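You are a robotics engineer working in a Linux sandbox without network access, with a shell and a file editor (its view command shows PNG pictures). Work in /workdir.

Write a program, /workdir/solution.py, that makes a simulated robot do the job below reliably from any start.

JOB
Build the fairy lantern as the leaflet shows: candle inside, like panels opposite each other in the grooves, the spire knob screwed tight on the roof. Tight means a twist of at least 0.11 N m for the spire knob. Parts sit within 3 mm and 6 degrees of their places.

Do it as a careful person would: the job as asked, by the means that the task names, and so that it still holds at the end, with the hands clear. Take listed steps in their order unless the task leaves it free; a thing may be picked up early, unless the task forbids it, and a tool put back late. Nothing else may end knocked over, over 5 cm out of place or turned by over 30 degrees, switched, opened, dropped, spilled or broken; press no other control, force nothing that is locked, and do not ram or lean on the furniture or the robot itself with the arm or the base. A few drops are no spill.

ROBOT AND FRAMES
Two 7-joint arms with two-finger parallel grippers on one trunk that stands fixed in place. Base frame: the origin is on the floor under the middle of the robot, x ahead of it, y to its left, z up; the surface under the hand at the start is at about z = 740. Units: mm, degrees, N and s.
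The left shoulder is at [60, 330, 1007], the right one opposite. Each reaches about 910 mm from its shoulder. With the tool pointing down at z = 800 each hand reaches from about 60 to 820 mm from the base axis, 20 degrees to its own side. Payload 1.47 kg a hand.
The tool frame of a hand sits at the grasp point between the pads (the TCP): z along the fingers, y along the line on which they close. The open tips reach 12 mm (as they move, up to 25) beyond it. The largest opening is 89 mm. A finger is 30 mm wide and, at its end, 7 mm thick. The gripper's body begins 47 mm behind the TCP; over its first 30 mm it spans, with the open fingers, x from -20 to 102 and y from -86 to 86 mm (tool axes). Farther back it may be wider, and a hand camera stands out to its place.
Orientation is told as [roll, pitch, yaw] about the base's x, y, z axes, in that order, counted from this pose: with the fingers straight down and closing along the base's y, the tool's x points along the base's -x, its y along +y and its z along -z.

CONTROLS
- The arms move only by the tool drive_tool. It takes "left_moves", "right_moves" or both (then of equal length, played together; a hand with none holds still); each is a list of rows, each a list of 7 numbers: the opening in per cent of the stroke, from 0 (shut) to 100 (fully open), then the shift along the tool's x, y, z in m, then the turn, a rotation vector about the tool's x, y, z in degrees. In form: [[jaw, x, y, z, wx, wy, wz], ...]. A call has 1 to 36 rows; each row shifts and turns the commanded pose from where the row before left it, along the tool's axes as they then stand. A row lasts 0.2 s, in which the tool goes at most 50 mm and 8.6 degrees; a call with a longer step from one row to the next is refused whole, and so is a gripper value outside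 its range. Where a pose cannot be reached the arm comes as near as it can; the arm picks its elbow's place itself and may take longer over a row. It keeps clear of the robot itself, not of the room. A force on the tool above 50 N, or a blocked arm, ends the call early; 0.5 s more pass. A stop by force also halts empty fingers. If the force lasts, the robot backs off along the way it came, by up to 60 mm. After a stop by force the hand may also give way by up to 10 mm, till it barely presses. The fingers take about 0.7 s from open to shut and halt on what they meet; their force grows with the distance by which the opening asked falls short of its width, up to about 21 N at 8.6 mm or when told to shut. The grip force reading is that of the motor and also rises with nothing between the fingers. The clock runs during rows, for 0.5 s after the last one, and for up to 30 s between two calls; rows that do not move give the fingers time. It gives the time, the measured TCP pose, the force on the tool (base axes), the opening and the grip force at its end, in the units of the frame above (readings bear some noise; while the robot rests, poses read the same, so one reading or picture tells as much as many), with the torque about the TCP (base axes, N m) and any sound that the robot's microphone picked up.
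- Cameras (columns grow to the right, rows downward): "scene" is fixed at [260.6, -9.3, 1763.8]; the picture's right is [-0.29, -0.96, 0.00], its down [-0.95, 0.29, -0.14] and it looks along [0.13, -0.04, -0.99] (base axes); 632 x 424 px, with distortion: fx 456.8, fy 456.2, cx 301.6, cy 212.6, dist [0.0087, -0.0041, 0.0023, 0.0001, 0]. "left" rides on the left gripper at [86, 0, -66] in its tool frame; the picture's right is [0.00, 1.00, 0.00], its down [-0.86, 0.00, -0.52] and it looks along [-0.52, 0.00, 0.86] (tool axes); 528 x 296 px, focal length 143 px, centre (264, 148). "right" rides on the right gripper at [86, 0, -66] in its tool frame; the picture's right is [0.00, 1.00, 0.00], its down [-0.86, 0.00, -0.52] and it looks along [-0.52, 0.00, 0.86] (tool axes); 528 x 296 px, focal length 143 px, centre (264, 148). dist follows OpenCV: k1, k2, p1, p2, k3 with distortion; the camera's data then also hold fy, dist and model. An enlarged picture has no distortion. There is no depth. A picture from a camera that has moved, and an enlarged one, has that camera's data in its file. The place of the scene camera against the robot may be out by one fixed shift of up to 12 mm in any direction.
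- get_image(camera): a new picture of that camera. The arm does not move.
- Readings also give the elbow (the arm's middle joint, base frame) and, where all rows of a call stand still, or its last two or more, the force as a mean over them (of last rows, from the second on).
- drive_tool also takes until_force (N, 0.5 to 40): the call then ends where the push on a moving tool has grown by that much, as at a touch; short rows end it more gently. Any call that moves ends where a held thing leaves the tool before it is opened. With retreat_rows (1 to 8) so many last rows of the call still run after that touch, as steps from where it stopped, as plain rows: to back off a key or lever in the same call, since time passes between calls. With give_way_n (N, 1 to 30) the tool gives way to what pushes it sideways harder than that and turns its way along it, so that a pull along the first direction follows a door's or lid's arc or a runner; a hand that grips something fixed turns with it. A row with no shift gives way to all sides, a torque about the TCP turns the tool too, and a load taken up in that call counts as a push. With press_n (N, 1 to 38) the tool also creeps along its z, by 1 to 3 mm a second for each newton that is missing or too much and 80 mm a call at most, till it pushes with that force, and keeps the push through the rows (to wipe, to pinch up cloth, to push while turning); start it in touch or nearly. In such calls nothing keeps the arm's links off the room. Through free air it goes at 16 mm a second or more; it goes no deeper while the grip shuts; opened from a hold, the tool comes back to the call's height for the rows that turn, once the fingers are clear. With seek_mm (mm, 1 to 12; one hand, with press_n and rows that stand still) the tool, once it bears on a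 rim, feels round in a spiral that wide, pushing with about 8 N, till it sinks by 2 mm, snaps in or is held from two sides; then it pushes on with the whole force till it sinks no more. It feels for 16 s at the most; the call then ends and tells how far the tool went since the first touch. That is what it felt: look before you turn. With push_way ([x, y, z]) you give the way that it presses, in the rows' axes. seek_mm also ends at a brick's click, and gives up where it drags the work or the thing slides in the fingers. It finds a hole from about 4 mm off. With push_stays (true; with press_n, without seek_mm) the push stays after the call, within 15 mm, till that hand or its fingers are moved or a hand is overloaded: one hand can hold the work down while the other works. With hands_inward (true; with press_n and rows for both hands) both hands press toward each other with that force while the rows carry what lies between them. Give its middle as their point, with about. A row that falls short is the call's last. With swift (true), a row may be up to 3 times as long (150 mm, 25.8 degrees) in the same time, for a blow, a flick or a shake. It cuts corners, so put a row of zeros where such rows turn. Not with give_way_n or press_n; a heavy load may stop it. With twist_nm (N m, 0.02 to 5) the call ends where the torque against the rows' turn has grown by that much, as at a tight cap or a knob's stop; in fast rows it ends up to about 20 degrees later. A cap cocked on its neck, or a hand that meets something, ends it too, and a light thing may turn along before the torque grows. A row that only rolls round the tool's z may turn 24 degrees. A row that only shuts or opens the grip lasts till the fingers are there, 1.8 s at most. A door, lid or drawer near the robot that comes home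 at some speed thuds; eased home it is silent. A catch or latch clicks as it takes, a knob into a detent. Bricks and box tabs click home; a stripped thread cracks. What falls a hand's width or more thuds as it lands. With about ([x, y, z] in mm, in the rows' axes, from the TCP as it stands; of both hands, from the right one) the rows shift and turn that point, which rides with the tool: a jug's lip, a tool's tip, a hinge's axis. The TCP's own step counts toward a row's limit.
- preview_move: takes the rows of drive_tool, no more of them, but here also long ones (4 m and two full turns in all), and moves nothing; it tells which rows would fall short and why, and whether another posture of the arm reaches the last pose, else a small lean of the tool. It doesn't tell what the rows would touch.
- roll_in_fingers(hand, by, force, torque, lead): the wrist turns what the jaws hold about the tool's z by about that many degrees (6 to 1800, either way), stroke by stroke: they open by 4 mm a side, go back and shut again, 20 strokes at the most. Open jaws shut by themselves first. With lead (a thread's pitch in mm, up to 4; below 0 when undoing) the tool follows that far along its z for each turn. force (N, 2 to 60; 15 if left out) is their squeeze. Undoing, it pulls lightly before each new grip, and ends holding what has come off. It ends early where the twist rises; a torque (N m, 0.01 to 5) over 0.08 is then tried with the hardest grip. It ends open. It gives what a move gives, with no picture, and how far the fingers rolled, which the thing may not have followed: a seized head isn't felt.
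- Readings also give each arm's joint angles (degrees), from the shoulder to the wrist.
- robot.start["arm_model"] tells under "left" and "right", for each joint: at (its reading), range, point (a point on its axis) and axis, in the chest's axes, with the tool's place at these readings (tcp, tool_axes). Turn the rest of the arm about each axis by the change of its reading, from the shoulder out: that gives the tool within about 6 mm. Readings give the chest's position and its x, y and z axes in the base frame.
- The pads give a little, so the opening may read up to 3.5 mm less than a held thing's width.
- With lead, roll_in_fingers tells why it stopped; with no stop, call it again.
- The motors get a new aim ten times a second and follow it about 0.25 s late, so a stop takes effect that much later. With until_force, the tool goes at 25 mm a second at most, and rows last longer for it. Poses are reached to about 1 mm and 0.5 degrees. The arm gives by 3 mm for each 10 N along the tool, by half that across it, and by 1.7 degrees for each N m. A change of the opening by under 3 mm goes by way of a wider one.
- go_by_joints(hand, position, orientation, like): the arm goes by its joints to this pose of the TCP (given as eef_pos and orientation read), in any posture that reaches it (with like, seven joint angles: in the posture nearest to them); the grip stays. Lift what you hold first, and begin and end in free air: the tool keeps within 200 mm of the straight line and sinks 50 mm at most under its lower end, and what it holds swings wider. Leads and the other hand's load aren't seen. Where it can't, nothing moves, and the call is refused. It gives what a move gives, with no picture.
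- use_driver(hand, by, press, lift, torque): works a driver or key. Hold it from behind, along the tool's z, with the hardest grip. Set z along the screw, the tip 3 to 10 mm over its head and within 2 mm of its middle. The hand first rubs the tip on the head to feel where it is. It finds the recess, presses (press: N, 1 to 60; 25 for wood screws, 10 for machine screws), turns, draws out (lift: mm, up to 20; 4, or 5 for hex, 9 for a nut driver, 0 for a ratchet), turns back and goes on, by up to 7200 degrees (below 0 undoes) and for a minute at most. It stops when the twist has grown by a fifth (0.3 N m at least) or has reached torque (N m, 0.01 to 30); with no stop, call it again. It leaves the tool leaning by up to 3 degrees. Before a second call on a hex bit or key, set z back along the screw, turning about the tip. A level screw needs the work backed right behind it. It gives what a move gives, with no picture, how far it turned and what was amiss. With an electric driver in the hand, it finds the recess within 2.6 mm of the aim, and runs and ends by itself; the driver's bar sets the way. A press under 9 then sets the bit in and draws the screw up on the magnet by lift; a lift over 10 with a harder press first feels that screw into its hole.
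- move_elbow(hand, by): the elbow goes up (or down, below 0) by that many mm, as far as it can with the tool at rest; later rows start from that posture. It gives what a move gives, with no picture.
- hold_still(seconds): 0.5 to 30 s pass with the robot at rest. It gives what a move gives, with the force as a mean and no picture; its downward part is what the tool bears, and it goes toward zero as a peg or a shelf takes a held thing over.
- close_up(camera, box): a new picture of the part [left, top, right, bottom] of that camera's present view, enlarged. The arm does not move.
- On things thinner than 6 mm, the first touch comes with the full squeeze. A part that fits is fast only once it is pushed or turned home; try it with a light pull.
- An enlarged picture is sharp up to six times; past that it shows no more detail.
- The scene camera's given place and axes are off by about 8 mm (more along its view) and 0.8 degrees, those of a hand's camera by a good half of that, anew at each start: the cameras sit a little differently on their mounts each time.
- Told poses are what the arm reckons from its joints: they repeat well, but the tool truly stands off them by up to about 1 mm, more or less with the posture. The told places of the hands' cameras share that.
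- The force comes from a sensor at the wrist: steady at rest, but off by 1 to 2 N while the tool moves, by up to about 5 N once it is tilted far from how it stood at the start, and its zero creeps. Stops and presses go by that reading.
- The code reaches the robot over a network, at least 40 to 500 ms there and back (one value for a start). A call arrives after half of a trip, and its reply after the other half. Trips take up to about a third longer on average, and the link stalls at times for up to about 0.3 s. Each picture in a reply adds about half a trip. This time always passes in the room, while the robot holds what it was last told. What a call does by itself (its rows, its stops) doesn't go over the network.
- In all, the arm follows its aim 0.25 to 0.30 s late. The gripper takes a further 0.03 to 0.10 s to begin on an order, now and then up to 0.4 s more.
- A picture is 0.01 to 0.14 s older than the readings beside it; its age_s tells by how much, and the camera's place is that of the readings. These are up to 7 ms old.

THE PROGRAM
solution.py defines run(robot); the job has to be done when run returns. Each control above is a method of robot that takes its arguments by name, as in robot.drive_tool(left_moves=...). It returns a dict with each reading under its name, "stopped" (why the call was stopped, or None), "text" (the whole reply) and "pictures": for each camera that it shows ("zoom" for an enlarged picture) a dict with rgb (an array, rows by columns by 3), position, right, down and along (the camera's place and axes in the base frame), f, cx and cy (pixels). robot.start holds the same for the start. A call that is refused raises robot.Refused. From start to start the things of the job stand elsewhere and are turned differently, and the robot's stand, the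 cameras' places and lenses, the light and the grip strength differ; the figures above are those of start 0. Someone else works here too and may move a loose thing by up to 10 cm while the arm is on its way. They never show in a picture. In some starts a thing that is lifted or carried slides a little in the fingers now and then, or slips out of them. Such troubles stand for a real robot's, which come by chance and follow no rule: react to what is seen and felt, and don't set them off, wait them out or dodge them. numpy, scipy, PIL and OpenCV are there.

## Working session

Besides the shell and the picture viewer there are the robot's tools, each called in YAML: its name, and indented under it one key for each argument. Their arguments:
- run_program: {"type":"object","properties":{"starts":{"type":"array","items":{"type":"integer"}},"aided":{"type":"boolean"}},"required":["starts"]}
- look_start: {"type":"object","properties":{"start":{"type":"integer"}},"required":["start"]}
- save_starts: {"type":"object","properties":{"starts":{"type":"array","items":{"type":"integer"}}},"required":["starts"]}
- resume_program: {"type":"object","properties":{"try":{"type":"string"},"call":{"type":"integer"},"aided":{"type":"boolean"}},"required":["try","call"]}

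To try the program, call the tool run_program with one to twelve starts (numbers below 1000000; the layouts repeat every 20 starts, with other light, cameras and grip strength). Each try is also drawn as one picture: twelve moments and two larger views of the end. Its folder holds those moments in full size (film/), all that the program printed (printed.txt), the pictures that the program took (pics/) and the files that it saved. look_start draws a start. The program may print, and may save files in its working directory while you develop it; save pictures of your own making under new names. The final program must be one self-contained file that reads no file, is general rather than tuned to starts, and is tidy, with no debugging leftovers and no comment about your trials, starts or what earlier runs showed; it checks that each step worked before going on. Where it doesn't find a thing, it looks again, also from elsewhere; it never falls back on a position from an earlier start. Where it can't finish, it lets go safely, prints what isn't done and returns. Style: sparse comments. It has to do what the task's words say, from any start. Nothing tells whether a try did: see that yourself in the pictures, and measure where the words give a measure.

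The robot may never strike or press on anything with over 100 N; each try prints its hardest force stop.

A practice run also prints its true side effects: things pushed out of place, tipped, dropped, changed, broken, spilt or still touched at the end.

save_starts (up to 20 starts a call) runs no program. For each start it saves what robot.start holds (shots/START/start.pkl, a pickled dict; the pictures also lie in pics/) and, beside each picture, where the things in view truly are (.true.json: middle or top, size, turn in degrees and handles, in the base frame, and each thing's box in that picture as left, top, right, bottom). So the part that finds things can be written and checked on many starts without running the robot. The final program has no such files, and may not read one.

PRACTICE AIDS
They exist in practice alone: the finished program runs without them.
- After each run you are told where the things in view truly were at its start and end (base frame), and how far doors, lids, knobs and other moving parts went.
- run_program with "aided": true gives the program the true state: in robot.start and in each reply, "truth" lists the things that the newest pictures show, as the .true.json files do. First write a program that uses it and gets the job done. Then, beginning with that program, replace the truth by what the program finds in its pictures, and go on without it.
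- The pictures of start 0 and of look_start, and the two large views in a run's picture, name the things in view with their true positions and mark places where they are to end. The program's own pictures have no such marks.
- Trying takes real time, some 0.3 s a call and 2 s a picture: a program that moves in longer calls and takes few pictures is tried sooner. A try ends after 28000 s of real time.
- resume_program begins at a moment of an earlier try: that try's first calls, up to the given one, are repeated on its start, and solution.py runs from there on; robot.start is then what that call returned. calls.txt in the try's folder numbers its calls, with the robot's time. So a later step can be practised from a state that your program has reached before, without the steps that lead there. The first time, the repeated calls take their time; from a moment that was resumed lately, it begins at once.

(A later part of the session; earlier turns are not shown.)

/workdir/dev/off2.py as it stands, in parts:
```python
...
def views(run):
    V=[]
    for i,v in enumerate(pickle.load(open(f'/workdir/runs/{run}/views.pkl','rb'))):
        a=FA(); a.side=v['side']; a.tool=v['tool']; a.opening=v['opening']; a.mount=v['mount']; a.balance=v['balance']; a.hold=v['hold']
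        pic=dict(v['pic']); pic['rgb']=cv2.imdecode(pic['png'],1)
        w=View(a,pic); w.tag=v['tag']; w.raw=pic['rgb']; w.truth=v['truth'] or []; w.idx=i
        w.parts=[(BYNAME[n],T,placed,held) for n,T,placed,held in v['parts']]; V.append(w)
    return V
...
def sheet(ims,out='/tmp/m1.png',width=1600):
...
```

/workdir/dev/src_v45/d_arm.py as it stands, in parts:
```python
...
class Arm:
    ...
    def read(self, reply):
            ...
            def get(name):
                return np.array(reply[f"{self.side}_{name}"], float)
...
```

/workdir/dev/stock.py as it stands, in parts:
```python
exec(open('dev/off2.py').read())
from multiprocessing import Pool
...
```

```bash
cd /workdir; cat dev/src/e_bench.py
```

```text
# ---------------------------------------------------------------- the bench

HIGH = 1090.0
BENCH = (120, 780, -600, 560)
STATIONS = {"left": ((500, 380), (350, 230), (500, 80)), "right": ((430, -370), (500, -220), (360, -70))}
STATION_SHIFTS = ((0, 0), (80, 50), (-60, -50), (70, -60), (-40, 70))
NUMBERS = {ROOF: 1, POST: 4, MOON: 2, STAR: 2, KNOB: 1, CANDLE: 1}
RACK_DEPTH = {POST: 11.0, MOON: 17.0, STAR: 17.0}
SURE, FOUND, GLIMPSED = 0.72, 0.5, 0.3
NEVER = 1000.0


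class Part:
    """A part where it was last seen, with its place on the base once it is built in and where it was picked up."""

    def __init__(self, kind, T):
        self.kind, self.pose, self.place, self.origins = kind, T, None, []

    @property
    def middle(self):
        return carry(self.pose, self.kind.middle)

    @property
    def corners(self):
        return carry(self.pose, self.kind.corners)


def gap(a, A, b, B):
    """About the distance between two placed shapes."""
    rough = norm(carry(A, a.middle) - carry(B, b.middle)) - a.radius - b.radius
    if rough > 60:
        return rough
    between = inv(A) @ B
    return min(a.distance(carry(between, b.point)).min(), b.distance(carry(inv(between), a.point)).min())


def turns(kind):
    """The turns that leave a part as it is."""
    round_z = [pose(R=rot(Z * angle)) for angle in range(0, 360, kind.symmetry or 30)]
    return round_z + [kind.flip @ turn for turn in round_z if kind is POST]


def resting(kind, R, z):
    return pose(Z * (z - (kind.corners @ R[2]).min()), R)


def right_way_up(kind, T, views):
    """A post is the same either way up; a fallen panel shows which is its foot by its cut-outs."""
    def solid(S):
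        points = carry(S, kind.cutouts)
        return sum(sample(view.map(kind.colours), view.project(points)).sum() for view in views)

    if kind is POST:
        return min(T, T @ kind.flip, key=lean)
    return min(T, T @ kind.flip, key=solid) if len(kind.cutouts) and lean(T) > 30 else T


def turned_over(kind, T, tilt, count):
    """An upright pose tilted in `count` directions about the part's body."""
    body = carry(T, kind.rough.middle)
    return [twisted(T, np.r_[0, 0, 0, rot(Z * 360 * k / count) @ X * tilt], body) for k in range(count)]


class Bench:
    """Knows what stands where, and takes the arms about between it."""

    def __init__(self, robot):
        self.robot, self.arms = robot, [Arm(robot, "left"), Arm(robot, "right")]
        self.base, self.parts, self.board, self.board_z = None, [], None, TABLE_Z + BOARD_THICKNESS
        self.mirages, self.shifts = [], itertools.cycle(np.array(STATION_SHIFTS))
        feet = [arm.linkage.points[0, :2] for arm in self.arms] + [(-40, 0)]
        self.fixtures = [(COLUMN, pose((*foot, TABLE_Z))) for foot in feet]

    def partner(self, arm):
        return self.arms[arm is self.arms[0]]

    def others(self, *but):
        for arm in self.arms:
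            if arm.load:
                arm.load.pose = arm.tool @ arm.hold
        for part in self.parts:
            if part.place is not None:
                part.pose = self.base.pose @ part.place
        return [(part.kind, part.pose) for part in self.parts if part not in but]

    def setting(self, kind, part, T):
        """What hides a loose part at a pose, and what moves with it, as options of a fit."""
        built = [other for other in self.parts if other.place is not None and kind is BASE]
        return dict(others=self.others(part, *built), riders=[(other.kind, other.place) for other in built],
                    sunk=RACK_DEPTH.get(kind, 0) * (lean(T) < 45))

    # ------------------------------------------------------------ moving

    def cost(self, arm, T, opening, but=None):
        """How awkward a tool pose is: near a joint's limit, an obstacle or the other arm, or behind the board."""
        hand = (fingers(round(opening)), HAND)
        corners = carry(T, np.vstack([piece.corners for piece in hand]))
        if corners[:, 2].min() < TABLE_Z:
            return NEVER
        gaps = [min(gap(piece, T, shape, S) for piece in hand)
                for shape, S in self.others(but, arm.load) + self.fixtures]
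        gaps = np.array(gaps + [corners[:, 2].min() - TABLE_Z])
        margin = arm.linkage.posture(T)[1] if gaps.min() > 0 else 0
        if margin < 5:
            return NEVER
        other = self.partner(arm)
        parked = np.linspace(other.linkage.points[0], self.parking(other)[:3, 3], 12)
        room = norm((carry(T, [(0, 0, 0), (0, 0, -250)])[:, None] - parked)[..., :2]).min()
        outward = norm((T @ arm.mount)[:2, 3] - self.base.pose[:2, 3]) - norm(T[:2, 3] - self.base.pose[:2, 3])
        across = -arm.outward * arm.linkage.bearing(T) - 55
        back = carry(self.board[1], self.board[0].corners)[:, 0].max() if self.board else BENCH[1]
        behind = (corners[:, 0] - back - 0.3 * (corners[:, 2] - TABLE_Z)).max()
        excess = np.maximum(0, [(45 - margin) / 6, (200 - room) / 3.5, across / 6, behind / 8])
        return 20 * np.exp(-gaps / 8).sum() + excess @ excess + 0.04 * outward

    def clear_heights(self, arm, way, floor, reach):
        """For each pose, the height at which the hand and its load pass over what stands within reach of them."""
        carried = [fingers(round(arm.width) if arm.load else 0).point, HAND.point]
        if arm.load:
            carried.append(carry(arm.hold, arm.load.kind.point[::5]))
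        points = np.array([carry(at_height(T, 0), np.vstack(carried)) for T in way])
        top = np.full(points.shape[:2], floor)
        self.others()
        for part in self.parts:
            if part is not arm.load:
                may_move = part.place is None and part.kind not in (BASE, *RACK_DEPTH)
                radius = norm((part.corners - part.middle)[:, :2]).max() + max(reach, 110 * may_move)
                near = norm((points - part.middle)[..., :2]) < radius
                top[near] = np.maximum(top[near], part.corners[:, 2].max())
        return (top - points[..., 2]).max(1) + 25

    def low_way(self, arm, way):
        """Carries a load no higher than it has to go."""
        all_known = len(self.parts) > sum(NUMBERS.values())
        heights = self.clear_heights(arm, way, self.board_z + (20 if all_known else POST.height), 30)
        heights = maximum_filter1d(heights, 3)
        heights[[0, -1]] = np.maximum(heights[[0, -1]], (way[0][2, 3], way[-1][2, 3]))
        heights = np.minimum(np.maximum.accumulate(heights), np.maximum.accumulate(heights[::-1])[::-1])
        return list(map(at_height, way, heights))

    def travel(self, arm, goal):
        """Up, across and down, with the other arm out of the way."""
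        if not self.partner(arm).parked:
            self.park(self.partner(arm))
        self.cross(arm, goal)

    def cross(self, arm, goal):
        """Goes straight, or by joints where that keeps the elbow from wandering."""
        def way():
            return [arm.aim] + arm.line(arm.aim, goal, arm.joints, 25)[0]

        def above(T, room=0):
            return at_height(T, max(T[2, 3], clear + room))

        arm.parked, clear = False, self.clear_heights(arm, way(), TABLE_Z + 100, 200).max()
        joints, margin = arm.linkage.posture(above(goal, 50))
        far = not arm.load and margin > 10 and np.abs(joints - arm.joints).max() > 70
        for by_joints in (far, not far):
            try:
                if by_joints:
                    if arm.aim[2, 3] < clear + 49:
                        arm.move(above(arm.aim, 50))
                    arm.swing(above(goal, 50))
                    stopped = arm.move(goal, rest=2)
                elif arm.load:
                    stopped = arm.move(*self.low_way(arm, way()), goal, rest=2, step=30)
                else:
                    stopped = arm.move(above(arm.aim), above(goal), goal, rest=2, step=45)
            except self.robot.Refused:
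                continue
            self.check_grip(arm)
            if not stopped and arm.off(goal) < 8:
                return
            arm.aim = arm.tool
        raise OutOfReach(f"the {arm.side} arm does not reach its goal")

    def check_grip(self, arm):
        if arm.load and arm.opening < max(arm.jaw + 1.2, arm.width - 6):
            self.others()
            part, arm.load = arm.load, None
            raise Lost(part, "slipped out of the fingers")

    def parking(self, arm):
        if arm.outward > 0:
            return pose((430, 620, HIGH), tool_axes(180))
        return pose((520, min(-340, self.base.pose[1, 3] - 430) if self.base else -340, HIGH), tool_axes(180))

    def park(self, arm):
        self.cross(arm, self.parking(arm))
        arm.parked = True

    def wake(self):
        for arm in self.arms:
            arm.move(at_height(arm.tool, HIGH))
            arm.swing(self.parking(arm))
            arm.parked = True

    # ------------------------------------------------------------ looking

    def pictures(self, arm, viewpoints, points, margin=20.0):
        """Yields a view of the points from each viewpoint that the arm gets to."""
        if not arm.load:
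            arm.jaw = STROKE
        for T in viewpoints:
            if arm.linkage.posture(T)[1] >= 5:
                with contextlib.suppress(OutOfReach):
                    self.travel(arm, T)
                    yield arm.look(points, margin)

    def survey(self):
        """Pictures of the whole bench from above, each time from elsewhere."""
        shift = next(self.shifts)
        return [view for arm in self.arms for x, y in STATIONS[arm.side] + shift
                for view in self.pictures(arm, [arm.aiming_at(np.array([x, y, TABLE_Z]), 430, 90, 30)],
                                          prism([(330, 200, TABLE_Z)], (450, y - 20)), 0)]

    def look_round(self, arm, part, points, count=2, distance=270.0):
        """Views of the points from viewpoints that show a part from different sides."""
        options, others = [], self.others(part, arm.load)
        outline = carry(part.pose, part.kind.rough.point)
        for yaw, pitch in itertools.product(range(15, 360, 30), (0, 30, -15)):
            T = arm.aiming_at(part.middle, distance, yaw, pitch)
            eye, hidden = (T @ arm.mount)[:3, 3], np.zeros(len(outline), bool)
            for shape, S in others:
                hidden |= shape.blocks(carry(inv(S), eye), carry(inv(S), outline))
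            turn = abs(wrap(yaw - yaw_and_tip(arm.aim)[0]))
            cost = self.cost(arm, T, STROKE) + 20 * hidden.mean() + 0.01 * turn + 12 * bool(pitch)
            options.append((cost, eye - part.middle, T))
        chosen = []
        for cost, side, T in sorted(options, key=lambda option: option[0]):
            if cost < NEVER and all(angle_between(side, earlier) > 28 for earlier, _ in chosen):
                chosen.append((side, T))
        views = list(itertools.islice(self.pictures(arm, [T for _, T in chosen[:count + 2]], points), count))
        if not views:
            raise Trouble(f"a {part.kind.name} cannot be seen from near")
        return views

    def rests(self, kind, fallen):
        """The poses in which a loose part may rest, apart from where."""
        levels = [self.board_z + 2 * (kind in RACK_DEPTH)] + [TABLE_Z] * (kind.symmetry == 0)
        if kind.symmetry == 0:
            attitudes = [np.eye(3)] + [rot(Z * yaw) @ rot(X * 90) for yaw in range(0, 360, 60)]
        else:
            attitudes = [rot(Z * yaw) for yaw in range(0, kind.symmetry, 30 if kind is POST else 10)]
        if fallen:
            levels = [TABLE_Z, self.board_z, self.board_z + 10, self.board_z + BASE.height]
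            edges = {POST: [np.eye(3)], ROOF: [np.eye(3), rot(Z * 45)]}.get(kind, [np.eye(3), rot(X * 90)])
            attitudes += [rot(Z * yaw) @ rot(Y * tilt) @ edge for edge in edges if kind.symmetry
                          for tilt in (20, 40, 60, 75, 90) for yaw in range(0, 360 if tilt < 90 else 180, 15)]
        return [resting(kind, R, z) for R in attitudes for z in levels]

    def recognise(self, kind, guess, views, but=None):
        """The best fit of a loose part near a guess, which may have it turned wrongly."""
        views = [view for view in views if view.shows(carry(guess, kind.rough.corners)).mean() > 0.4] or views
        options, others = self.setting(kind, but, guess), []
        freedom = [10, 10, 10, 15, 15, 15] if lean(guess) > 8 else [10, 10, 5, 4, 4, 15]
        if kind.symmetry == 0:
            upright = pose(carry(guess, kind.rough.middle) - kind.rough.middle)
            others = [upright, *turned_over(kind, upright, 35, 6), *turned_over(kind, upright, 90, 10)]
            freedom = [10, 10, 10, 20, 20, 20]
        elif kind is POST:
            others = [guess @ pose(R=rot(Z * yaw)) for yaw in (22, 45, 68)]
        fit = best_fit(kind, [guess], views, freedom, **options)
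        if others and fit.score < SURE:
            fit = best_fit(kind, [fit.pose, *others], views, freedom, **options)
        fit.pose = right_way_up(kind, fit.pose, views)
        return fit

    def spot(self, kind, views, count, region=BENCH, lost=None, guesses=()):
        """The poses of up to `count` parts of a kind that are not known yet, best first."""
        known, fallen = self.setting(kind, lost, np.eye(4))["others"], lost not in (None, self.base)

        def is_new(T):
            return all(shape.distance(carry(inv(S) @ T, [kind.rough.middle]))[0] > (8 if shape is kind else 1.5)
                       for shape, S in known)

        def trust(fit):
            doubts = sum(norm(carry(fit.pose, kind.middle) - spot) < 20 for spot in self.mirages)
            return fit.score - 0.15 * (doubts + (fallen and len(fit.scores) == 1))

        candidates = [T for _, T in search(kind, views, self.rests(kind, fallen), region, known) if is_new(T)]
        fits = [self.recognise(kind, T, views, lost) for T in [*guesses, *candidates[:count + 6 + 3 * fallen]]]
        ranked = sorted(((trust(fit), fit.pose) for fit in fits if trust(fit) > FOUND and is_new(fit.pose)),
                        key=lambda entry: -entry[0])
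        return [T for _, T in apart(ranked, kind, 15)[:count]]

    def take_stock(self, views):
        for kind, number in NUMBERS.items():
            missing = number - sum(part.kind is kind for part in self.parts)
            if missing:
                self.parts += [Part(kind, T) for T in self.spot(kind, views, missing)]

    def examine(self, arm, part):
        """Measures a loose part from near; returns the views."""
        views = self.look_round(arm, part, part.corners)
        fit = self.recognise(part.kind, part.pose, views, part)
        if fit.score < FOUND or fit.scores.min() < 0.45 * fit.score:
            self.mirages.append(part.middle)
            raise Lost(part, "is not where it was")
        part.pose = fit.pose
        return views

    def find_again(self, part, guesses=()):
        """Looks round where a part was, then over the whole bench."""
        (x, y), before = part.middle[:2], part.pose
        arm = min(self.arms, key=lambda arm: abs(y - 0.8 * arm.linkage.points[0, 1]) + 400 * bool(arm.load))
        part.pose = pose((x, y, self.board_z), rot(Z * heading(before[:3, 0])))
        views = self.look_round(arm, part, prism([(150, 150, self.board_z + 20)], (x, y)), count=3, distance=330)
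        found = self.spot(part.kind, views, 1, (x - 190, x + 190, y - 190, y + 190), part, guesses)
        found = found or self.spot(part.kind, self.survey(), 1, lost=part)
        if not found:
            self.mirages.clear()
            raise Lost(part, "is nowhere to be seen")
        part.pose = found[0]
        if part is self.base:
            part.pose = max((found[0] @ turn for turn in turns(BASE)), key=lambda T: T[:3, 0] @ before[:3, 0])

    # ------------------------------------------------------------ getting to know the bench

    def explore(self):
        self.wake()
        for _ in range(2):
            views = self.survey()
            for arm in self.arms:
                arm.balance = board_balance([view for view in views if view.arm is arm])
            found = self.spot(BASE, views, 1)
            if found:
                break
        else:
            raise Trouble("the base is nowhere to be seen")
        self.base = Part(BASE, found[0])
        self.parts.append(self.base)
        for arm in self.arms[::-1]:
            self.calibrate(arm)
        self.board_z = self.base.pose[2, 3]
        self.take_stock(views)
        self.board = find_board(views, self.base.pose)
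        self.fixtures.append(self.board)
        self.fixtures += self.racks()

    def racks(self):
        """The racks of the posts and of the panels, as blocks round the feet of what stands in them."""
        feet = collections.defaultdict(list)
        for part in self.parts:
            if part.kind in RACK_DEPTH and lean(part.pose) < 15:
                depth, half = RACK_DEPTH[part.kind], part.kind.corners.max(0) + 10
                foot = pose((*part.pose[:2, 3], self.board_z), rot(Z * heading(part.pose[:3, 0])))
                feet[depth].append(carry(foot, prism([(max(half[0], 19), half[1], z) for z in (-5, depth)])))
        return [(Shape([np.vstack(corners)], spacing=8), np.eye(4)) for corners in feet.values()]

    def calibrate(self, arm):
        """Finds how the camera sits on the hand, from views of the base at many turns of the wrist."""
        for _ in range(3):
            top, viewpoints = carry(self.base.pose, Z * BASE.height), []
            for turn, pitch, distance, aside in ((45, 0, 220, 0), (135, 0, 200, 110), (135, 0, 200, -110),
                                                 (130, 0, 85, 0), (130, 30, 140, 0), (230, 30, 140, 0),
                                                 (225, 0, 220, 0), (310, 0, 85, 0)):
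                R = tool_axes(arm.linkage.bearing(pose(top)) + arm.outward * turn, pitch)
                viewpoints.append(pose(top + R @ (0, aside, -distance), R))
            views = list(self.pictures(arm, viewpoints, self.base.corners))
            level = pose(self.base.pose[:3, 3], rot(Z * wrap(heading(self.base.pose[:3, 0]), 90)))
            arm.mount = MOUNT
            fit = Fit(BASE, level, views, [20, 20, 10, 0.1, 0.1, 10], spread=7, calibrate=True)
            if abs(fit.pose[2, 3] - self.board_z) < 4:
                arm.mount = MOUNT
                fit = Fit(BASE, at_height(fit.pose, self.board_z), views, [20, 20, 0.2, 0.1, 0.1, 10], spread=7,
                          calibrate=True)
            if fit.scores.min() > FOUND:
                self.base.pose = fit.pose
                return
            arm.mount = MOUNT
            self.find_again(self.base)
        raise Trouble(f"the {arm.side} camera does not show the base well")


def board_balance(views):
    """Channel gains that make the board grey: it is the bluest of the bright things."""
    pixels = np.vstack([view.rgb[::3, ::3].reshape(-1, 3) for view in views]) + 1
    pixels = pixels[(pixels.min(1) > np.percentile(pixels.min(1), 60)) & (pixels.max(1) < 250)]
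    blueness = pixels[:, 2] / pixels[:, 0]
    pixels = pixels[blueness > 0.96 * np.percentile(blueness, 90)]
    return np.median(pixels[:, 1:2] / pixels, axis=0)


def find_board(views, base):
    """The board as a box: the bright grey patch round the base."""
    step, z = 2.0, base[2, 3]
    grid = np.mgrid[BENCH[0]:BENCH[1]:step, BENCH[2]:BENCH[3]:step, z:z + 1].transpose(1, 2, 3, 0)[:, :, 0]
    votes = np.zeros(grid.shape[:2])
    for view in views:
        pixels = view.project(grid)
        inside = ((pixels > 0) & (pixels < view.size - 1)).all(-1)
        bright = sample(view.rgb[..., 2], pixels) > 0.55 * np.median(view.rgb[..., 0])
        votes += inside * bright * (sample(view.map(("grey",)), pixels) - 0.5)
    grey = cv2.morphologyEx((votes > 0.1).astype(np.uint8), cv2.MORPH_OPEN, np.ones((3, 3)))
    _, labels = cv2.connectedComponents(grey)
    near = labels[(norm(grid - base[:3, 3]) < 130) & (labels > 0)]
    patch = grid[labels == np.bincount(near, minlength=1).argmax()][:, :2]
    middle, size, angle = cv2.minAreaRect(patch.astype(np.float32))
    box = prism([(size[0] / 2 + 3, size[1] / 2 + 3, height) for height in (TABLE_Z - 5, z)])
    return Shape([box], spacing=4), pose((*middle, 0), rot(Z * angle))
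```

```bash
cd /workdir; cat dev/src/d_arm.py; ls runs/046_start1128 runs/046_start1128/film
```

```text
# ---------------------------------------------------------------- arms

STROKE, STRAIGHT_ELBOW = 88.8, 23.0
ROOM = np.array([1, 1.5, 1, 1.5, 1, 1.5, 1])
MOUNT = pose((86, 0, -66), rot(-Y * 31.13) @ rot(Z * 90))


class Linkage:
    """One arm's kinematics, for choosing postures."""

    def __init__(self, model, chest):
        self.at = np.array(model["at"], float)
        self.points = np.array(model["point"], float) + chest
        self.axes = unit(model["axis"])
        self.limits = np.array(model["range"], float)
        self.limits[3, 0] = STRAIGHT_ELBOW
        self.tool = pose(np.array(model["tcp"]) + chest, np.array(model["tool_axes"]).T)
        self.sense = np.sign(self.axes[0, 2])

    def bearing(self, T):
        return heading(T[:3, 3] - self.points[0])

    def forward(self, joints):
        T, points, axes = np.eye(4), [], []
        for point, axis, angle in zip(self.points, self.axes, joints - self.at):
            points.append(carry(T, point))
            axes.append(T[:3, :3] @ axis)
            R = rot(axis * angle)
            T = T @ pose(point - R @ point, R)
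        return T @ self.tool, np.array(points), np.array(axes)

    def posture(self, T):
        """Elbow-up joint angles for a tool pose, and their least margin to the limits."""
        bearing, yaw = self.bearing(T), yaw_and_tip(T)[0]
        joints = np.array([self.sense * bearing, 5, 0, 120, 0, 55, wrap(self.sense * (bearing - yaw) + 180)])
        ease = np.array([1, 1, 0.3, 1, 0.7, 1, 1])
        for _ in range(60):
            now, points, axes = self.forward(joints)
            error = np.r_[T[:3, 3] - now[:3, 3], 300 * np.radians(rotvec(T[:3, :3] @ now[:3, :3].T))]
            if norm(error) < 0.5:
                joints[6] = wrap(joints[6])
                return joints, (np.minimum(joints - self.limits[:, 0], self.limits[:, 1] - joints) * ROOM).min()
            J = np.r_[np.cross(axes, now[:3, 3] - points).T, 300 * axes.T] * ease
            step = np.degrees(ease * (J.T @ np.linalg.solve(J @ J.T + 400 * np.eye(6), error)))
            joints = joints + step * min(1, 20 / np.abs(step).max())
        return joints, -180.0


class Arm:
    """`aim` is the commanded pose of the tool, `hold` the pose of its load in the tool's frame."""

    def __init__(self, robot, side):
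        self.robot, self.side = robot, side
        self.linkage = Linkage(robot.start["arm_model"][side], np.array(robot.start["chest position"]))
        self.mount = MOUNT.copy()
        self.balance = np.ones(3)
        self.read(robot.start)
        self.aim, self.jaw = self.tool, STROKE
        self.load, self.hold, self.width, self.parked = None, None, 0.0, False
        self.outward = np.sign(self.linkage.points[0, 1])

    def read(self, reply):
        if self.side + "_eef_pos" in reply:
            def get(name):
                return np.array(reply[f"{self.side}_{name}"], float)
            turn = Rotation.from_euler("xyz", get("orientation"), degrees=True).as_matrix()
            self.tool = pose(get("eef_pos"), turn @ DOWN)
            self.opening, self.joints, self.moment = float(get("opening")), get("joint angles"), get("moment")
        return reply

    def row(self, step=np.eye(4)):
        return [float(v) for v in (min(100, 100 * self.jaw / STROKE), *step[:3, 3] / 1000, *rotvec(step))]

    def drive(self, rows, **options):
        """Plays the rows; returns why they were stopped, or None."""
        for first in range(0, len(rows), 36):
            moves = {self.side + "_moves": rows[first:first + 36]}
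            stopped = self.read(self.robot.drive_tool(**moves, **options))["stopped"]
            if stopped:
                self.aim = self.tool
                return stopped
        return None

    def line(self, start, goal, joints, step):
        """Poses along a straight line, turning the way round that the last joint allows."""
        (yaw0, tip0), (yaw1, tip1) = yaw_and_tip(start), yaw_and_tip(goal)
        shift, turn = goal[:3, 3] - start[:3, 3], wrap(yaw1 - yaw0)
        if abs(turn) > 15 or norm(shift[:2]) > 40:
            end = self.linkage.posture(goal)[0]
            swing = wrap(self.linkage.bearing(goal) - self.linkage.bearing(start))
            allowed = swing - self.linkage.sense * (end[6] - joints[6])
            turn, joints = allowed + wrap(turn - allowed), end
        count = int(np.ceil(max(norm(shift) / step, (abs(turn) + norm(tip1 - tip0)) / 8, 1e-3)))
        return [pose(start[:3, 3] + s * shift, rot(tip0 + s * (tip1 - tip0)) @ tool_axes(yaw0 + s * turn))
                for s in np.arange(1, count + 1) / count], joints

    def move(self, *goals, step=40.0, rest=0, **options):
        path, joints = [self.aim], self.joints
        for goal in goals:
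            more, joints = self.line(path[-1], goal, joints, step)
            path += more
        self.aim = path[-1]
        rows = [self.row(inv(a) @ b) for a, b in zip(path, path[1:])]
        stopped = self.drive(rows + [self.row()] * rest, **options)
        if self.off(self.aim) > (1.0 if rest else 12):
            self.aim = self.tool
        return stopped

    def off(self, goal):
        """How far the tool is from a pose, a degree counting as 1.5 mm."""
        return max(norm(self.tool[:3, 3] - goal[:3, 3]), 1.5 * norm(rotvec(inv(goal) @ self.tool)))

    def feel(self, goal, force=6.0, via=()):
        """Goes toward a pose until the tool touches something; returns whether it did."""
        start, way = self.aim, unit(goal[:3, 3] - self.aim[:3, 3])
        touched = self.move(*via, shifted(start, goal[:3, 3] - start[:3, 3]), step=5, until_force=force)
        if touched:
            self.aim = shifted(start, way * (way @ (self.tool[:3, 3] - start[:3, 3])))
        return bool(touched)

    def press(self):
        """Presses down lightly and gives way sideways, so that a chamfer can lead the load in."""
        self.drive([self.row()] * 14, press_n=8, give_way_n=1.5, push_way=(-self.aim[2, :3]).tolist())
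        self.aim = self.tool

    def swing(self, goal):
        """Goes by joints into the elbow-up posture."""
        angles = Rotation.from_matrix(goal[:3, :3] @ DOWN).as_euler("xyz", degrees=True)
        self.read(self.robot.go_by_joints(hand=self.side, position=goal[:3, 3].tolist(), orientation=angles.tolist(),
                                          like=self.linkage.posture(goal)[0].tolist()))
        self.aim = goal if self.off(goal) < 4 else self.tool

    def grip(self, opening):
        self.jaw = opening
        self.drive([self.row()] * 2)

    def aiming_at(self, point, distance, yaw, pitch=0.0):
        """The tool pose that puts the point in the middle of the picture."""
        R = tool_axes(yaw, pitch)
        return pose(point - R @ carry(self.mount, Z * distance), R)

    def look(self, points, margin=12.0):
        """A picture, enlarged to hold the points with that margin (mm) round them."""
        whole = self.robot.start["pictures"][self.side]
        size = np.array(whole["rgb"].shape[1::-1], float)
        seen = carry(inv(self.tool @ self.mount), points)
        depth = np.maximum(seen[:, 2:], 20)
        pixels = seen[:, :2] / depth * whole["f"] + (whole["cx"], whole["cy"])
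        low = np.clip(pixels - margin * whole["f"] / depth, 0, size).min(0)
        high = np.clip(pixels + margin * whole["f"] / depth, 0, size).max(0)
        half = size / 2 * np.clip(((high - low) / size).max(), 1 / 6, 0.98)
        middle = np.clip((low + high) / 2, half, size - half)
        box = np.r_[middle - half, middle + half].round().astype(int).tolist()
        return View(self, self.read(self.robot.close_up(camera=self.side, box=box))["pictures"]["zoom"])


runs/046_start1128:
calls.txt
film
film.png
log.txt
pics
printed.txt
solution.py
views.pkl

runs/046_start1128/film:
00_0s.png
01_53s.png
02_94s.png
03_188s.png
04_296s.png
05_469s.png
06_662s.png
07_920s.png
08_1141s.png
09_1447s.png
10_1712s.png
11_2087s.png
```

```bash
cd /workdir; cat > /tmp/a.py <<'E'
exec(open('dev/off2.py').read())
V=views('046_start1128')
print(len(V))
ims=[]
for i in (70,75,76,77,78,79,80,84,85):
    im=V[i].raw.copy(); cv2.putText(im,str(i),(5,20),0,0.7,(255,0,0),2); ims.append(im)
sheet(ims)
E
python3 /tmp/a.py
```

```text
234
```

View /tmp/m1.png

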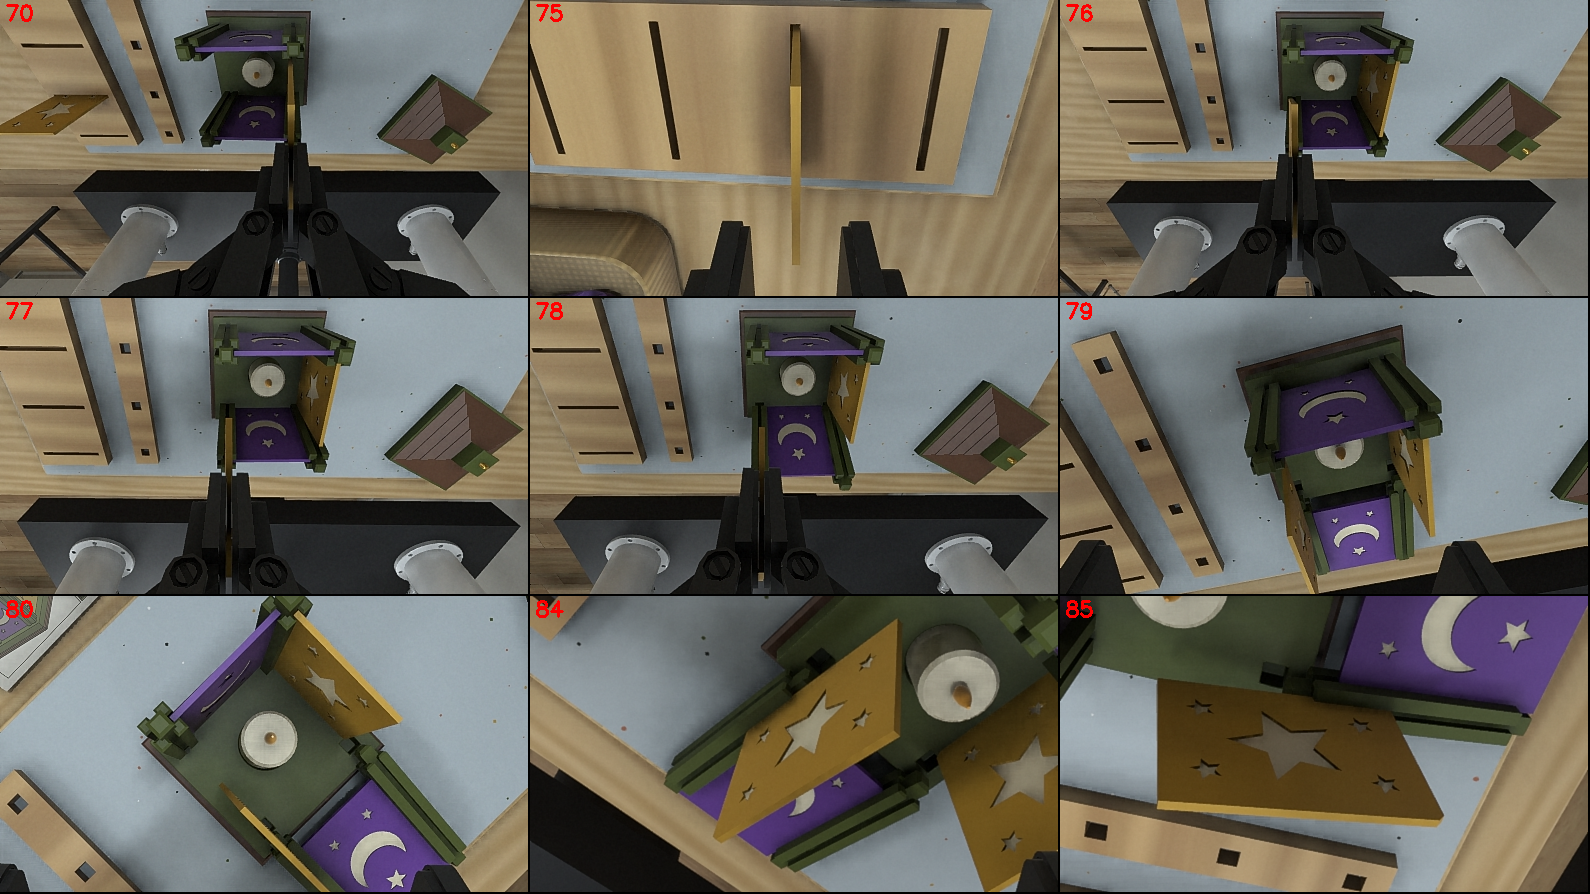

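```bash
cd /workdir; sed -n 266,284p runs/046_start1128/calls.txt | cut -c1-250; cat dev/src/b_shapes.py | sed -n 60,144p; cat > /tmp/a.py <<'E'
exec(open('dev/off2.py').read())
V=views('046_start1128')
ims=[]
for i in (67,70,76,77,78):
    v=V[i]
    held=[(k,T) for k,T,pl,h in v.parts if h]
    im=cv2.resize(v.raw,None,fx=3,fy=3,interpolation=cv2.INTER_CUBIC)[0:620,520:1050].copy()
    cv2.putText(im,str(i),(5,20),0,0.7,(255,0,0),2); ims.append(im)
    print(i,v.arm.tool[:3,3],v.arm.opening)
sheet(ims)
E
python3 /tmp/a.py
```

```text
266 554.0 s drive_tool
267 557.4 s drive_tool
268 558.9 s drive_tool
269 560.4 s drive_tool
270 565.0 s drive_tool
271 565.1 s close_up
272 566.6 s drive_tool
273 568.5 s drive_tool
274 570.4 s drive_tool
275 570.5 s close_up
276 572.0 s drive_tool
277 576.2 s drive_tool
278 578.9 s drive_tool
279 579.0 s close_up
280 580.6 s drive_tool
281 587.6 s drive_tool
282 588.9 s drive_tool
283 590.6 s drive_tool
284 593.4 s drive_tool
        across *= np.sign(dot(across, self.outward))[..., None]
        return sight, across, (dot(sight, self.face1) < 0) * 1 + (dot(sight, self.face2) < 0)

    def blocks(self, eye, points):
        """Whether the shape lies on the lines from the eye to the points (own frame)."""
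        blocked = norm(np.cross(unit(points - eye), self.middle - eye)) < self.radius
        if blocked.any():
            start = self.planes[:, :3] @ eye + self.planes[:, 3]
            slope = (points[blocked] - eye) @ self.planes[:, :3].T + 1e-12
            t = -start / slope
            enter = np.maximum.reduceat(np.where(slope < 0, t, 0.0), self.first_plane, 1)
            leave = np.minimum.reduceat(np.where(slope > 0, t, 1.0), self.first_plane, 1)
            blocked[blocked] = (np.maximum(enter, 0) < np.minimum(leave, 1)).any(1)
        return blocked

    def distance(self, points):
        """A lower bound of the points' distance from the shape, below 0 inside."""
        side = points @ self.planes[:, :3].T + self.planes[:, 3]
        return np.maximum.reduceat(side, self.first_plane, 1).min(1)


class Kind(Shape):
    """A kind of part.

    Symmetry is the turn about z that leaves it the same, 0 if it is round. The rough solid and the
    main colours are what a search looks for. Cut-outs are points (y, z) that tell which way up it is.
    """

    def __init__(self, name, symmetry, solids, rough, main_colours, other_colours=(), cutouts=(), **options):
        super().__init__(solids, **options)
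        self.name, self.symmetry, self.height = name, symmetry, self.corners[:, 2].max()
        self.main_colours, self.colours = main_colours, main_colours + other_colours
        self.rough = Shape([rough], spacing=self.radius / 3)
        self.cutouts = np.array([(0, side * y, z) for y, z in cutouts for side in (-1, 1)])
        self.flip = pose(Z * self.height, rot(X * 180))


QUADRANTS = np.array([(1, 1), (-1, 1), (-1, -1), (1, -1)])
POST_PITCH, TENON, RECESS_DEPTH, ROOF_TOP = 85.0, 10.0, 6.0, 60.0

BASE = Kind("base", 90, [square([(65, 0), (65, 2), (63, 6)]), square([(59, 6), (59, 20)])],
            square([(59, 6), (59, 20)]), ("green",), ("brown", "tile"),
            marks=[np.c_[q * POST_PITCH / 2 + QUADRANTS * 5.45, [20] * 4] for q in QUADRANTS])
POST = Kind("post", 90,
            [square([(3.4, 0), (5, 1.6), (5, 118.4), (3.4, 120)])]
            + [square([(2.4, 10), (3.4, 11), (3.4, 109), (2.4, 110)], q * 5.65) for q in QUADRANTS],
            square([(9, 10), (9, 115)]), ("green",), spacing=2.0)
MOON, STAR = (Kind(name, 180, [prism([(1.6, 34.3, 0), (1.6, 37.3, 3), (1.6, 37.3, 99)])],
                   prism([(1.5, 37, 12), (1.5, 37, 99)]), (colour,), ("glare",) * (colour == "amber"), cutouts,
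                   spacing=1.5)
              for name, colour, cutouts in (("moon panel", "purple", ((3, 36), (8, 37), (14, 41))),
                                            ("star panel", "amber", ((0, 65), (9, 37), (14, 56)))))
PANELS = MOON, STAR
CANDLE = Kind("candle", 0,
              [lathe([(16.7, 0), (18.5, 1.8), (18.5, 35), (16.7, 37)]),
               lathe([(2.2, 37), (4, 41.7), (2.8, 47.8), (0.5, 53)], 16)],
              lathe([(18.5, 0), (18.5, 37)], 8), ("cream", "glare"), ("amber",), spacing=1.5)
KNOB = Kind("spire knob", 0,
            [lathe([(11.9, 0), (13.6, 1.7), (13.6, 13.6), (4.4, 18.4)]),
             lathe([(3.1, 18.4), (6.4, 24.6), (0.7, 38)], 16)],
            lathe([(13.5, 0), (13.5, 14), (3, 30)], 8), ("amber",), ("glare",), spacing=1.2)
ROOF = Kind("roof", 90,
            [square([(61, 0), (61, 14)]), square([(58, 14), (15, 40)]), square([(15, 40), (15, 59.4), (14.4, 60)]),
             lathe([(3, 60), (3, 67), (2.2, 68)], 12)],
            square([(58, 14), (15, 40)]), ("tile",), ("green", "amber"))


def tip_reach(opening):
    """How far the finger tips stand beyond the TCP; they swing on 55 mm links."""
    return np.sqrt(55.0 ** 2 - (opening / 2 - 8.9) ** 2) - 30.0


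@functools.lru_cache(None)
def fingers(opening):
    """Both fingers in the tool frame, for a whole number of mm."""
    tip, half = tip_reach(opening), opening / 2
    sections = ((15, 8, tip, 8, tip - 46), (10, 15, tip - 10, 15, tip - 46), (16, 22, tip - 36, 45, -75))
    return Shape([np.array([(i * a, side * (half + j * thick), z) for thick, z in ((t0, z0), (t1, z1))
                            for i in (-1, 1) for j in (0, 1)])
                  for a, t0, z0, t1, z1 in sections for side in (-1, 1)], spacing=8)


HAND = Shape([prism([(22, 50, -47), (32, 52, -81)]), lathe([(57, -81), (57, -260)], 16),
              prism([(25, 24, -47), (25, 24, -110)], (85, 0))], spacing=15)
COLUMN = Shape([lathe([(64, 0), (64, 340)], 16)], spacing=30)
67 [446.1  -7.2 988.9] 3.0
70 [446.1  -6.  980.4] 3.0
76 [446.3  76.6 992.6] 3.0
77 [ 446.3   74.8 1006.4] 3.0
78 [ 447.2   75.1 1004.4] 3.0
```

View /tmp/m1.png

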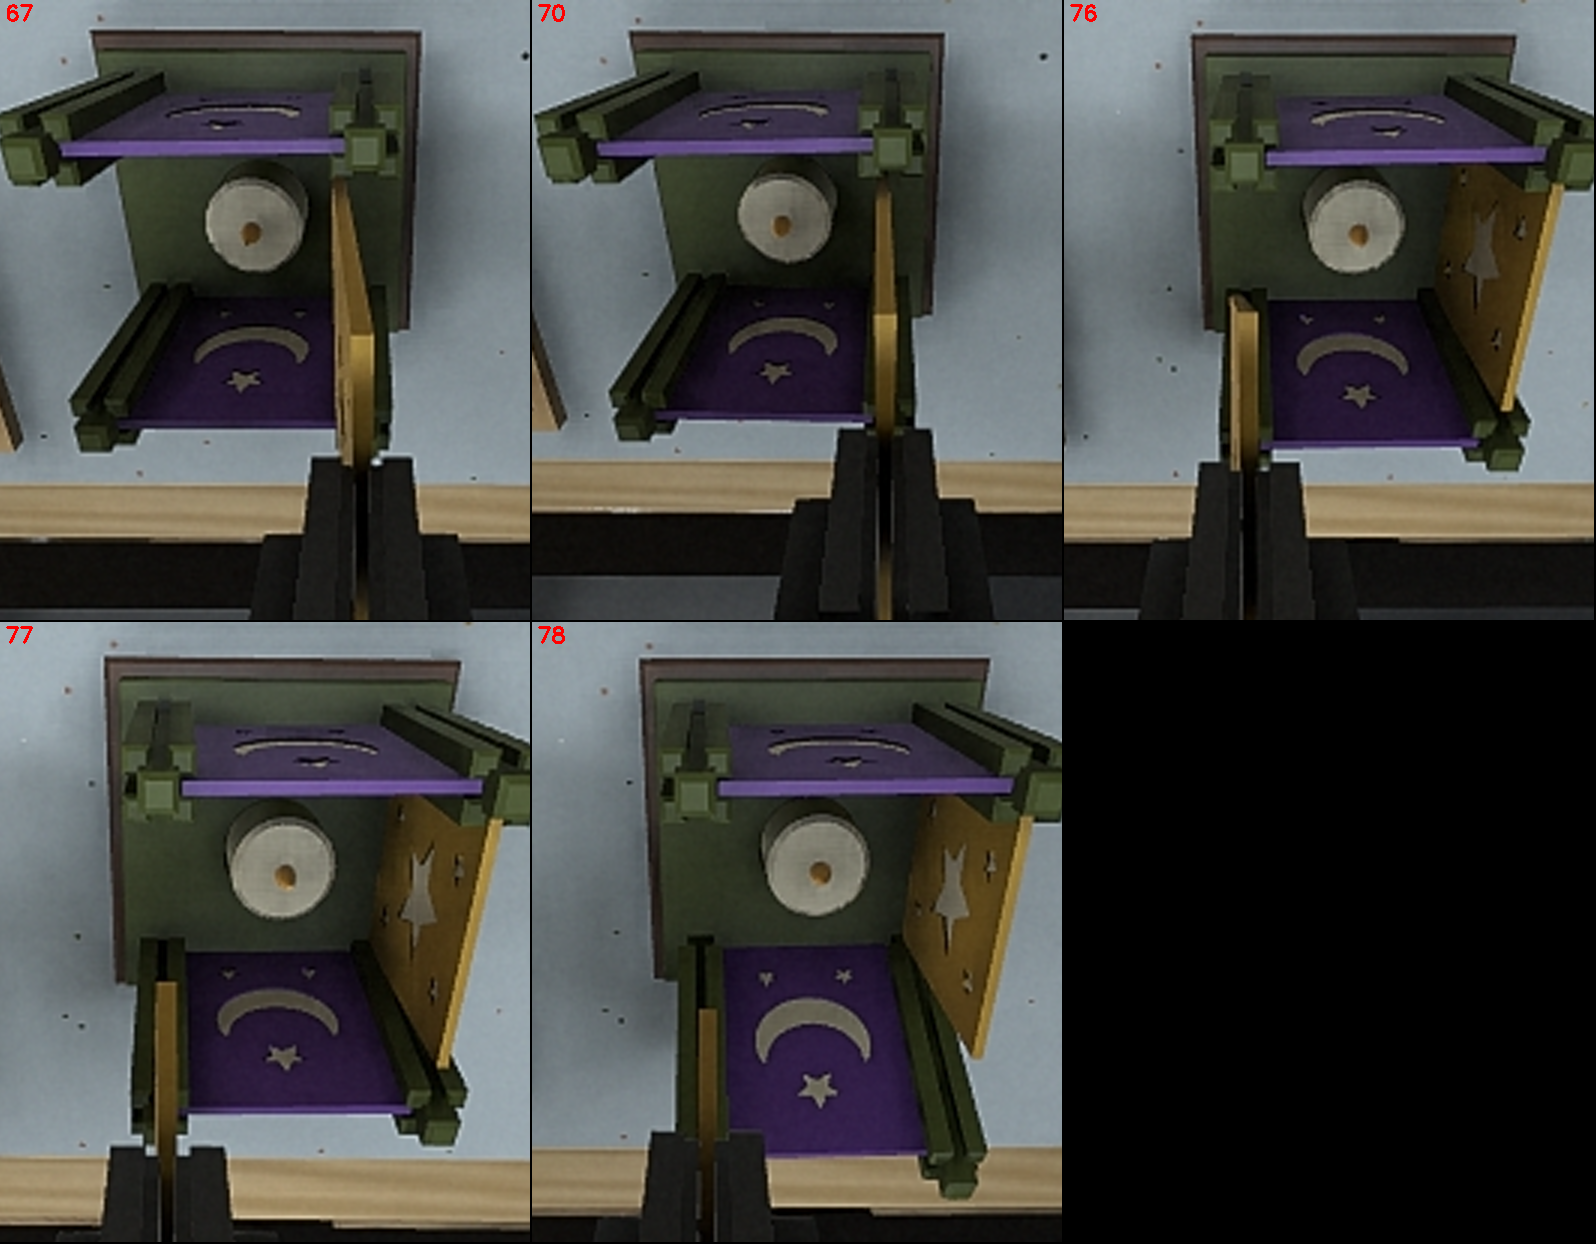

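```bash
cd /workdir; cat > solution.py <<'E'
def run(robot):
    def show(r):
        for t in r.get("truth", []):
            if any(w in t["name"] for w in ("panel", "post", "base")):
                print({k: v for k, v in t.items() if k not in ("box", "handles")})
    s = robot.start
    print({k: s[k] for k in s if k.startswith("left_")})
    robot.drive_tool(right_moves=[[100, 0, 0, 0, 0, 0, 0]])
    robot.go_by_joints(hand="right", position=[400, -190, 1000], orientation=[60, 0, 0])
    r = robot.get_image(camera="right")
    show(r)
    r = robot.get_image(camera="left")
    show(r)
E
cat dev/src/z_debug.py | sed -n 1,112p
```

```text
# ================================================================ DEBUG TAIL
import pickle, time, traceback, sys
np.set_printoptions(precision=1, suppress=True, linewidth=200)
LOG = []; DATA = []; STATE = dict(t=0, calls=0, truth=[], tag='', job=None)
def log(*a):
    LOG.append(f"[{STATE['calls']:3d} {STATE['t']:5.0f}] " + ' '.join(str(x) for x in a))
class Spy:
    def __init__(s, r): s._r = r; s.start = r.start; s.Refused = r.Refused
    def __getattr__(s, name):
        f = getattr(s._r, name)
        def g(**k):
            STATE['calls'] += 1
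            try: r = f(**k)
            except s._r.Refused as e:
                log('REFUSED', name, str(e)[:300]); raise
            STATE['t'] = r.get('t', STATE['t'])
            if r.get('truth') is not None and r.get('pictures'): STATE['truth'] = r['truth']
            if r.get('stopped') and not any(w in r['stopped'] for w in ('as much as was asked', 'it sank and bears', 'torque grew')): log('STOP', name, r['stopped'][:200])
            snd = [l for l in r['text'].split('\n') if 'sound' in l.lower() or 'heard' in l.lower()]
            if snd: log('SOUND', snd)
            return r
        return g
_rd = Arm.read
def _read(s, reply):
    if s.side + '_wrist_force' in reply: s.force = np.array(reply[s.side + '_wrist_force'], float)
    return _rd(s, reply)
Arm.read = _read
_vi = View.__init__
def _init(s, arm, pic):
    _vi(s, arm, pic); s.idx = len(DATA); s.truth = STATE['truth']
    j = STATE['job']; j.others()
    DATA.append(dict(side=arm.side, tool=arm.tool, pic={k: pic[k] for k in ('f', 'cx', 'cy')} | dict(png=cv2.imencode('.png', pic['rgb'])[1]), opening=arm.opening, tag=STATE['tag'],
                     mount=arm.mount.copy(), balance=arm.balance.copy(), truth=STATE['truth'], hold=arm.hold if arm.load else None,
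                     parts=[(p.kind.name, p.pose.copy(), p.place is not None, p is arm.load) for p in j.parts]))
View.__init__ = _init
def vs_truth(kind, T):
    c = carry(T, kind.middle); best = None
    for t in STATE['truth'] or []:
        if kind.name.split()[0] in t['name'] and 'centre' in t:
            d = c - t['centre']
            if best is None or norm(d) < norm(best[0]): best = (d, t)
    return '' if best is None else f"| est-true {best[0]} tilt {best[1]['tilt']} yaw {best[1]['yaw']}"
def desc(kind, T): return f"{carry(T, kind.middle)} lean {lean(T):.1f} yaw {heading(T[:3, 0]):.1f} {vs_truth(kind, T)}"
def tooldesc(a): return f"{a.side} tcp {a.tool[:3, 3]} yaw {yaw_and_tip(a.tool)[0]:.0f} tip {yaw_and_tip(a.tool)[1][:2]} w {a.opening} F {a.force} Mz {a.moment[2]} J {a.joints.round().astype(int)}"
def wrap_method(cls, name, after=None, tag=False):
    f = getattr(cls, name)
    def g(s, *a, **k):
        old = STATE['tag']
        if tag: STATE['tag'] = name
        c0 = time.process_time()
        try: r = f(s, *a, **k)
        except Trouble as e:
            if not getattr(e, 'logged', 0): log('TROUBLE in', name, ':', e); e.logged = 1
            raise
        finally: STATE['tag'] = old
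        if after:
            m = after(s, r, *a, **k)
            if m: log(name, m, f'cpu {time.process_time() - c0:.1f}' if time.process_time() - c0 > 3 else '')
        return r
    setattr(cls, name, g)
def fitlog(f, kind, views):
    log('   fit', kind.name, 'views', [v.idx for v in views], 'sc', f'{f.score:.2f}', np.round(f.scores * 100).astype(int), f'seen {f.seen:.0f} moved', f.moved, desc(kind, f.pose))
DEPTH = [0]
_fi = Fit.__init__
def _finit(s, kind, guess, views, *a, **k):
    _fi(s, kind, guess, views, *a, **k)
    if not DEPTH[0] and not (k.get('frame') is not None) and STATE['tag'] != 'review': fitlog(s, kind, views)
Fit.__init__ = _finit
_bf = best_fit
def best_fit(kind, guesses, views, *a, **k):
    DEPTH[0] += 1
    try: f = _bf(kind, guesses, views, *a, **k)
    finally: DEPTH[0] -= 1
    if len(views) < 5 and STATE['tag'] not in ('take_stock', 'review', 'find_again'): fitlog(f, kind, views)
    return f
wrap_method(Job, 'plan', lambda s, p, *a: p.arm and f"{p.part.kind.name} cost {p.cost:.1f} {p.arm.side} at {p.part.middle} pitch {round(angle_between(p.grasp[:3, 2], -Z) * (1 if p.grasp[2, 0] > -1e-6 else -1))} w {p.grip.width:.0f}{'' if p.direct else ' relay'} -> {p.place[:3, 3]}")
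wrap_method(Job, 'take_stock', lambda s, r, *a: ''.join(f"\n      {p.kind.name} {p.middle} lean {lean(p.pose):.0f}" for p in s.parts), True)
wrap_method(Job, 'calibrate', lambda s, r, arm, *a: f"{arm.side} {(inv(MOUNT) @ arm.mount)[:3, 3]} {rotvec(inv(MOUNT) @ arm.mount)} bal {arm.balance.round(2).tolist()}", True)
wrap_method(Job, 'seize', lambda s, r, arm, *a: tooldesc(arm), True)
wrap_method(Job, 'fetch', None, True)
wrap_method(Job, 'hand_over', lambda s, r, arm: 'done', True)
wrap_method(Job, 'put', lambda s, r, arm, place: f"dz {(arm.tool @ arm.hold)[2, 3] - (s.base.pose @ place)[2, 3]:.1f} " + tooldesc(arm), True)
wrap_method(Job, 'inspect', lambda s, r, arm, part, place: 'ok', True)
wrap_method(Job, 'find_again', lambda s, r, part, *a: desc(part.kind, part.pose), True)
for n in ('review', 'examine', 'survey', 'screw', 'set_down', 'cross'): wrap_method(Job, n, None, n != 'cross')
wrap_method(Job, 'track_load', lambda s, r, arm, *a, **k: f'slid {arm.load.pose[2, 3] - (arm.tool @ arm.hold)[2, 3]:.1f} ' + desc(arm.load.kind, arm.tool @ arm.hold))
wrap_method(Job, 'twist', lambda s, r, arm: f'{r:.2f} ' + tooldesc(arm))
_mv = Arm.move
def _move(s, *goals, **k):
    r = _mv(s, *goals, **k)
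    if not r and s.off(goals[-1]) > 8: log('MISSED', goals[-1][:3, 3], f'yaw {yaw_and_tip(goals[-1])[0]:.0f}', tooldesc(s))
    return r
Arm.move = _move
_dr = Arm.drive
def _drive(s, rows, **o):
    r = _dr(s, rows, **o)
    if (o and STATE['tag'] != 'seize') or (o and r): log('   drive', len(rows), {k: v for k, v in o.items() if k != 'push_way'}, 'STOPPED' if r else '', tooldesc(s))
    return r
Arm.drive = _drive
_ji = Job.__init__
def _jinit(s, robot): STATE['job'] = s; _ji(s, robot)
Job.__init__ = _jinit
_run = run
def run(robot):
    try: _run(Spy(robot))
    except Exception:
        log(traceback.format_exc()); print(traceback.format_exc()[-700:])
    print(f"t {STATE['t']:.0f} calls {STATE['calls']} cpu {time.process_time():.0f}")
    open('log.txt', 'w').write('\n'.join(LOG) + '\n')
    pickle.dump(DATA, open('views.pkl', 'wb'))
```

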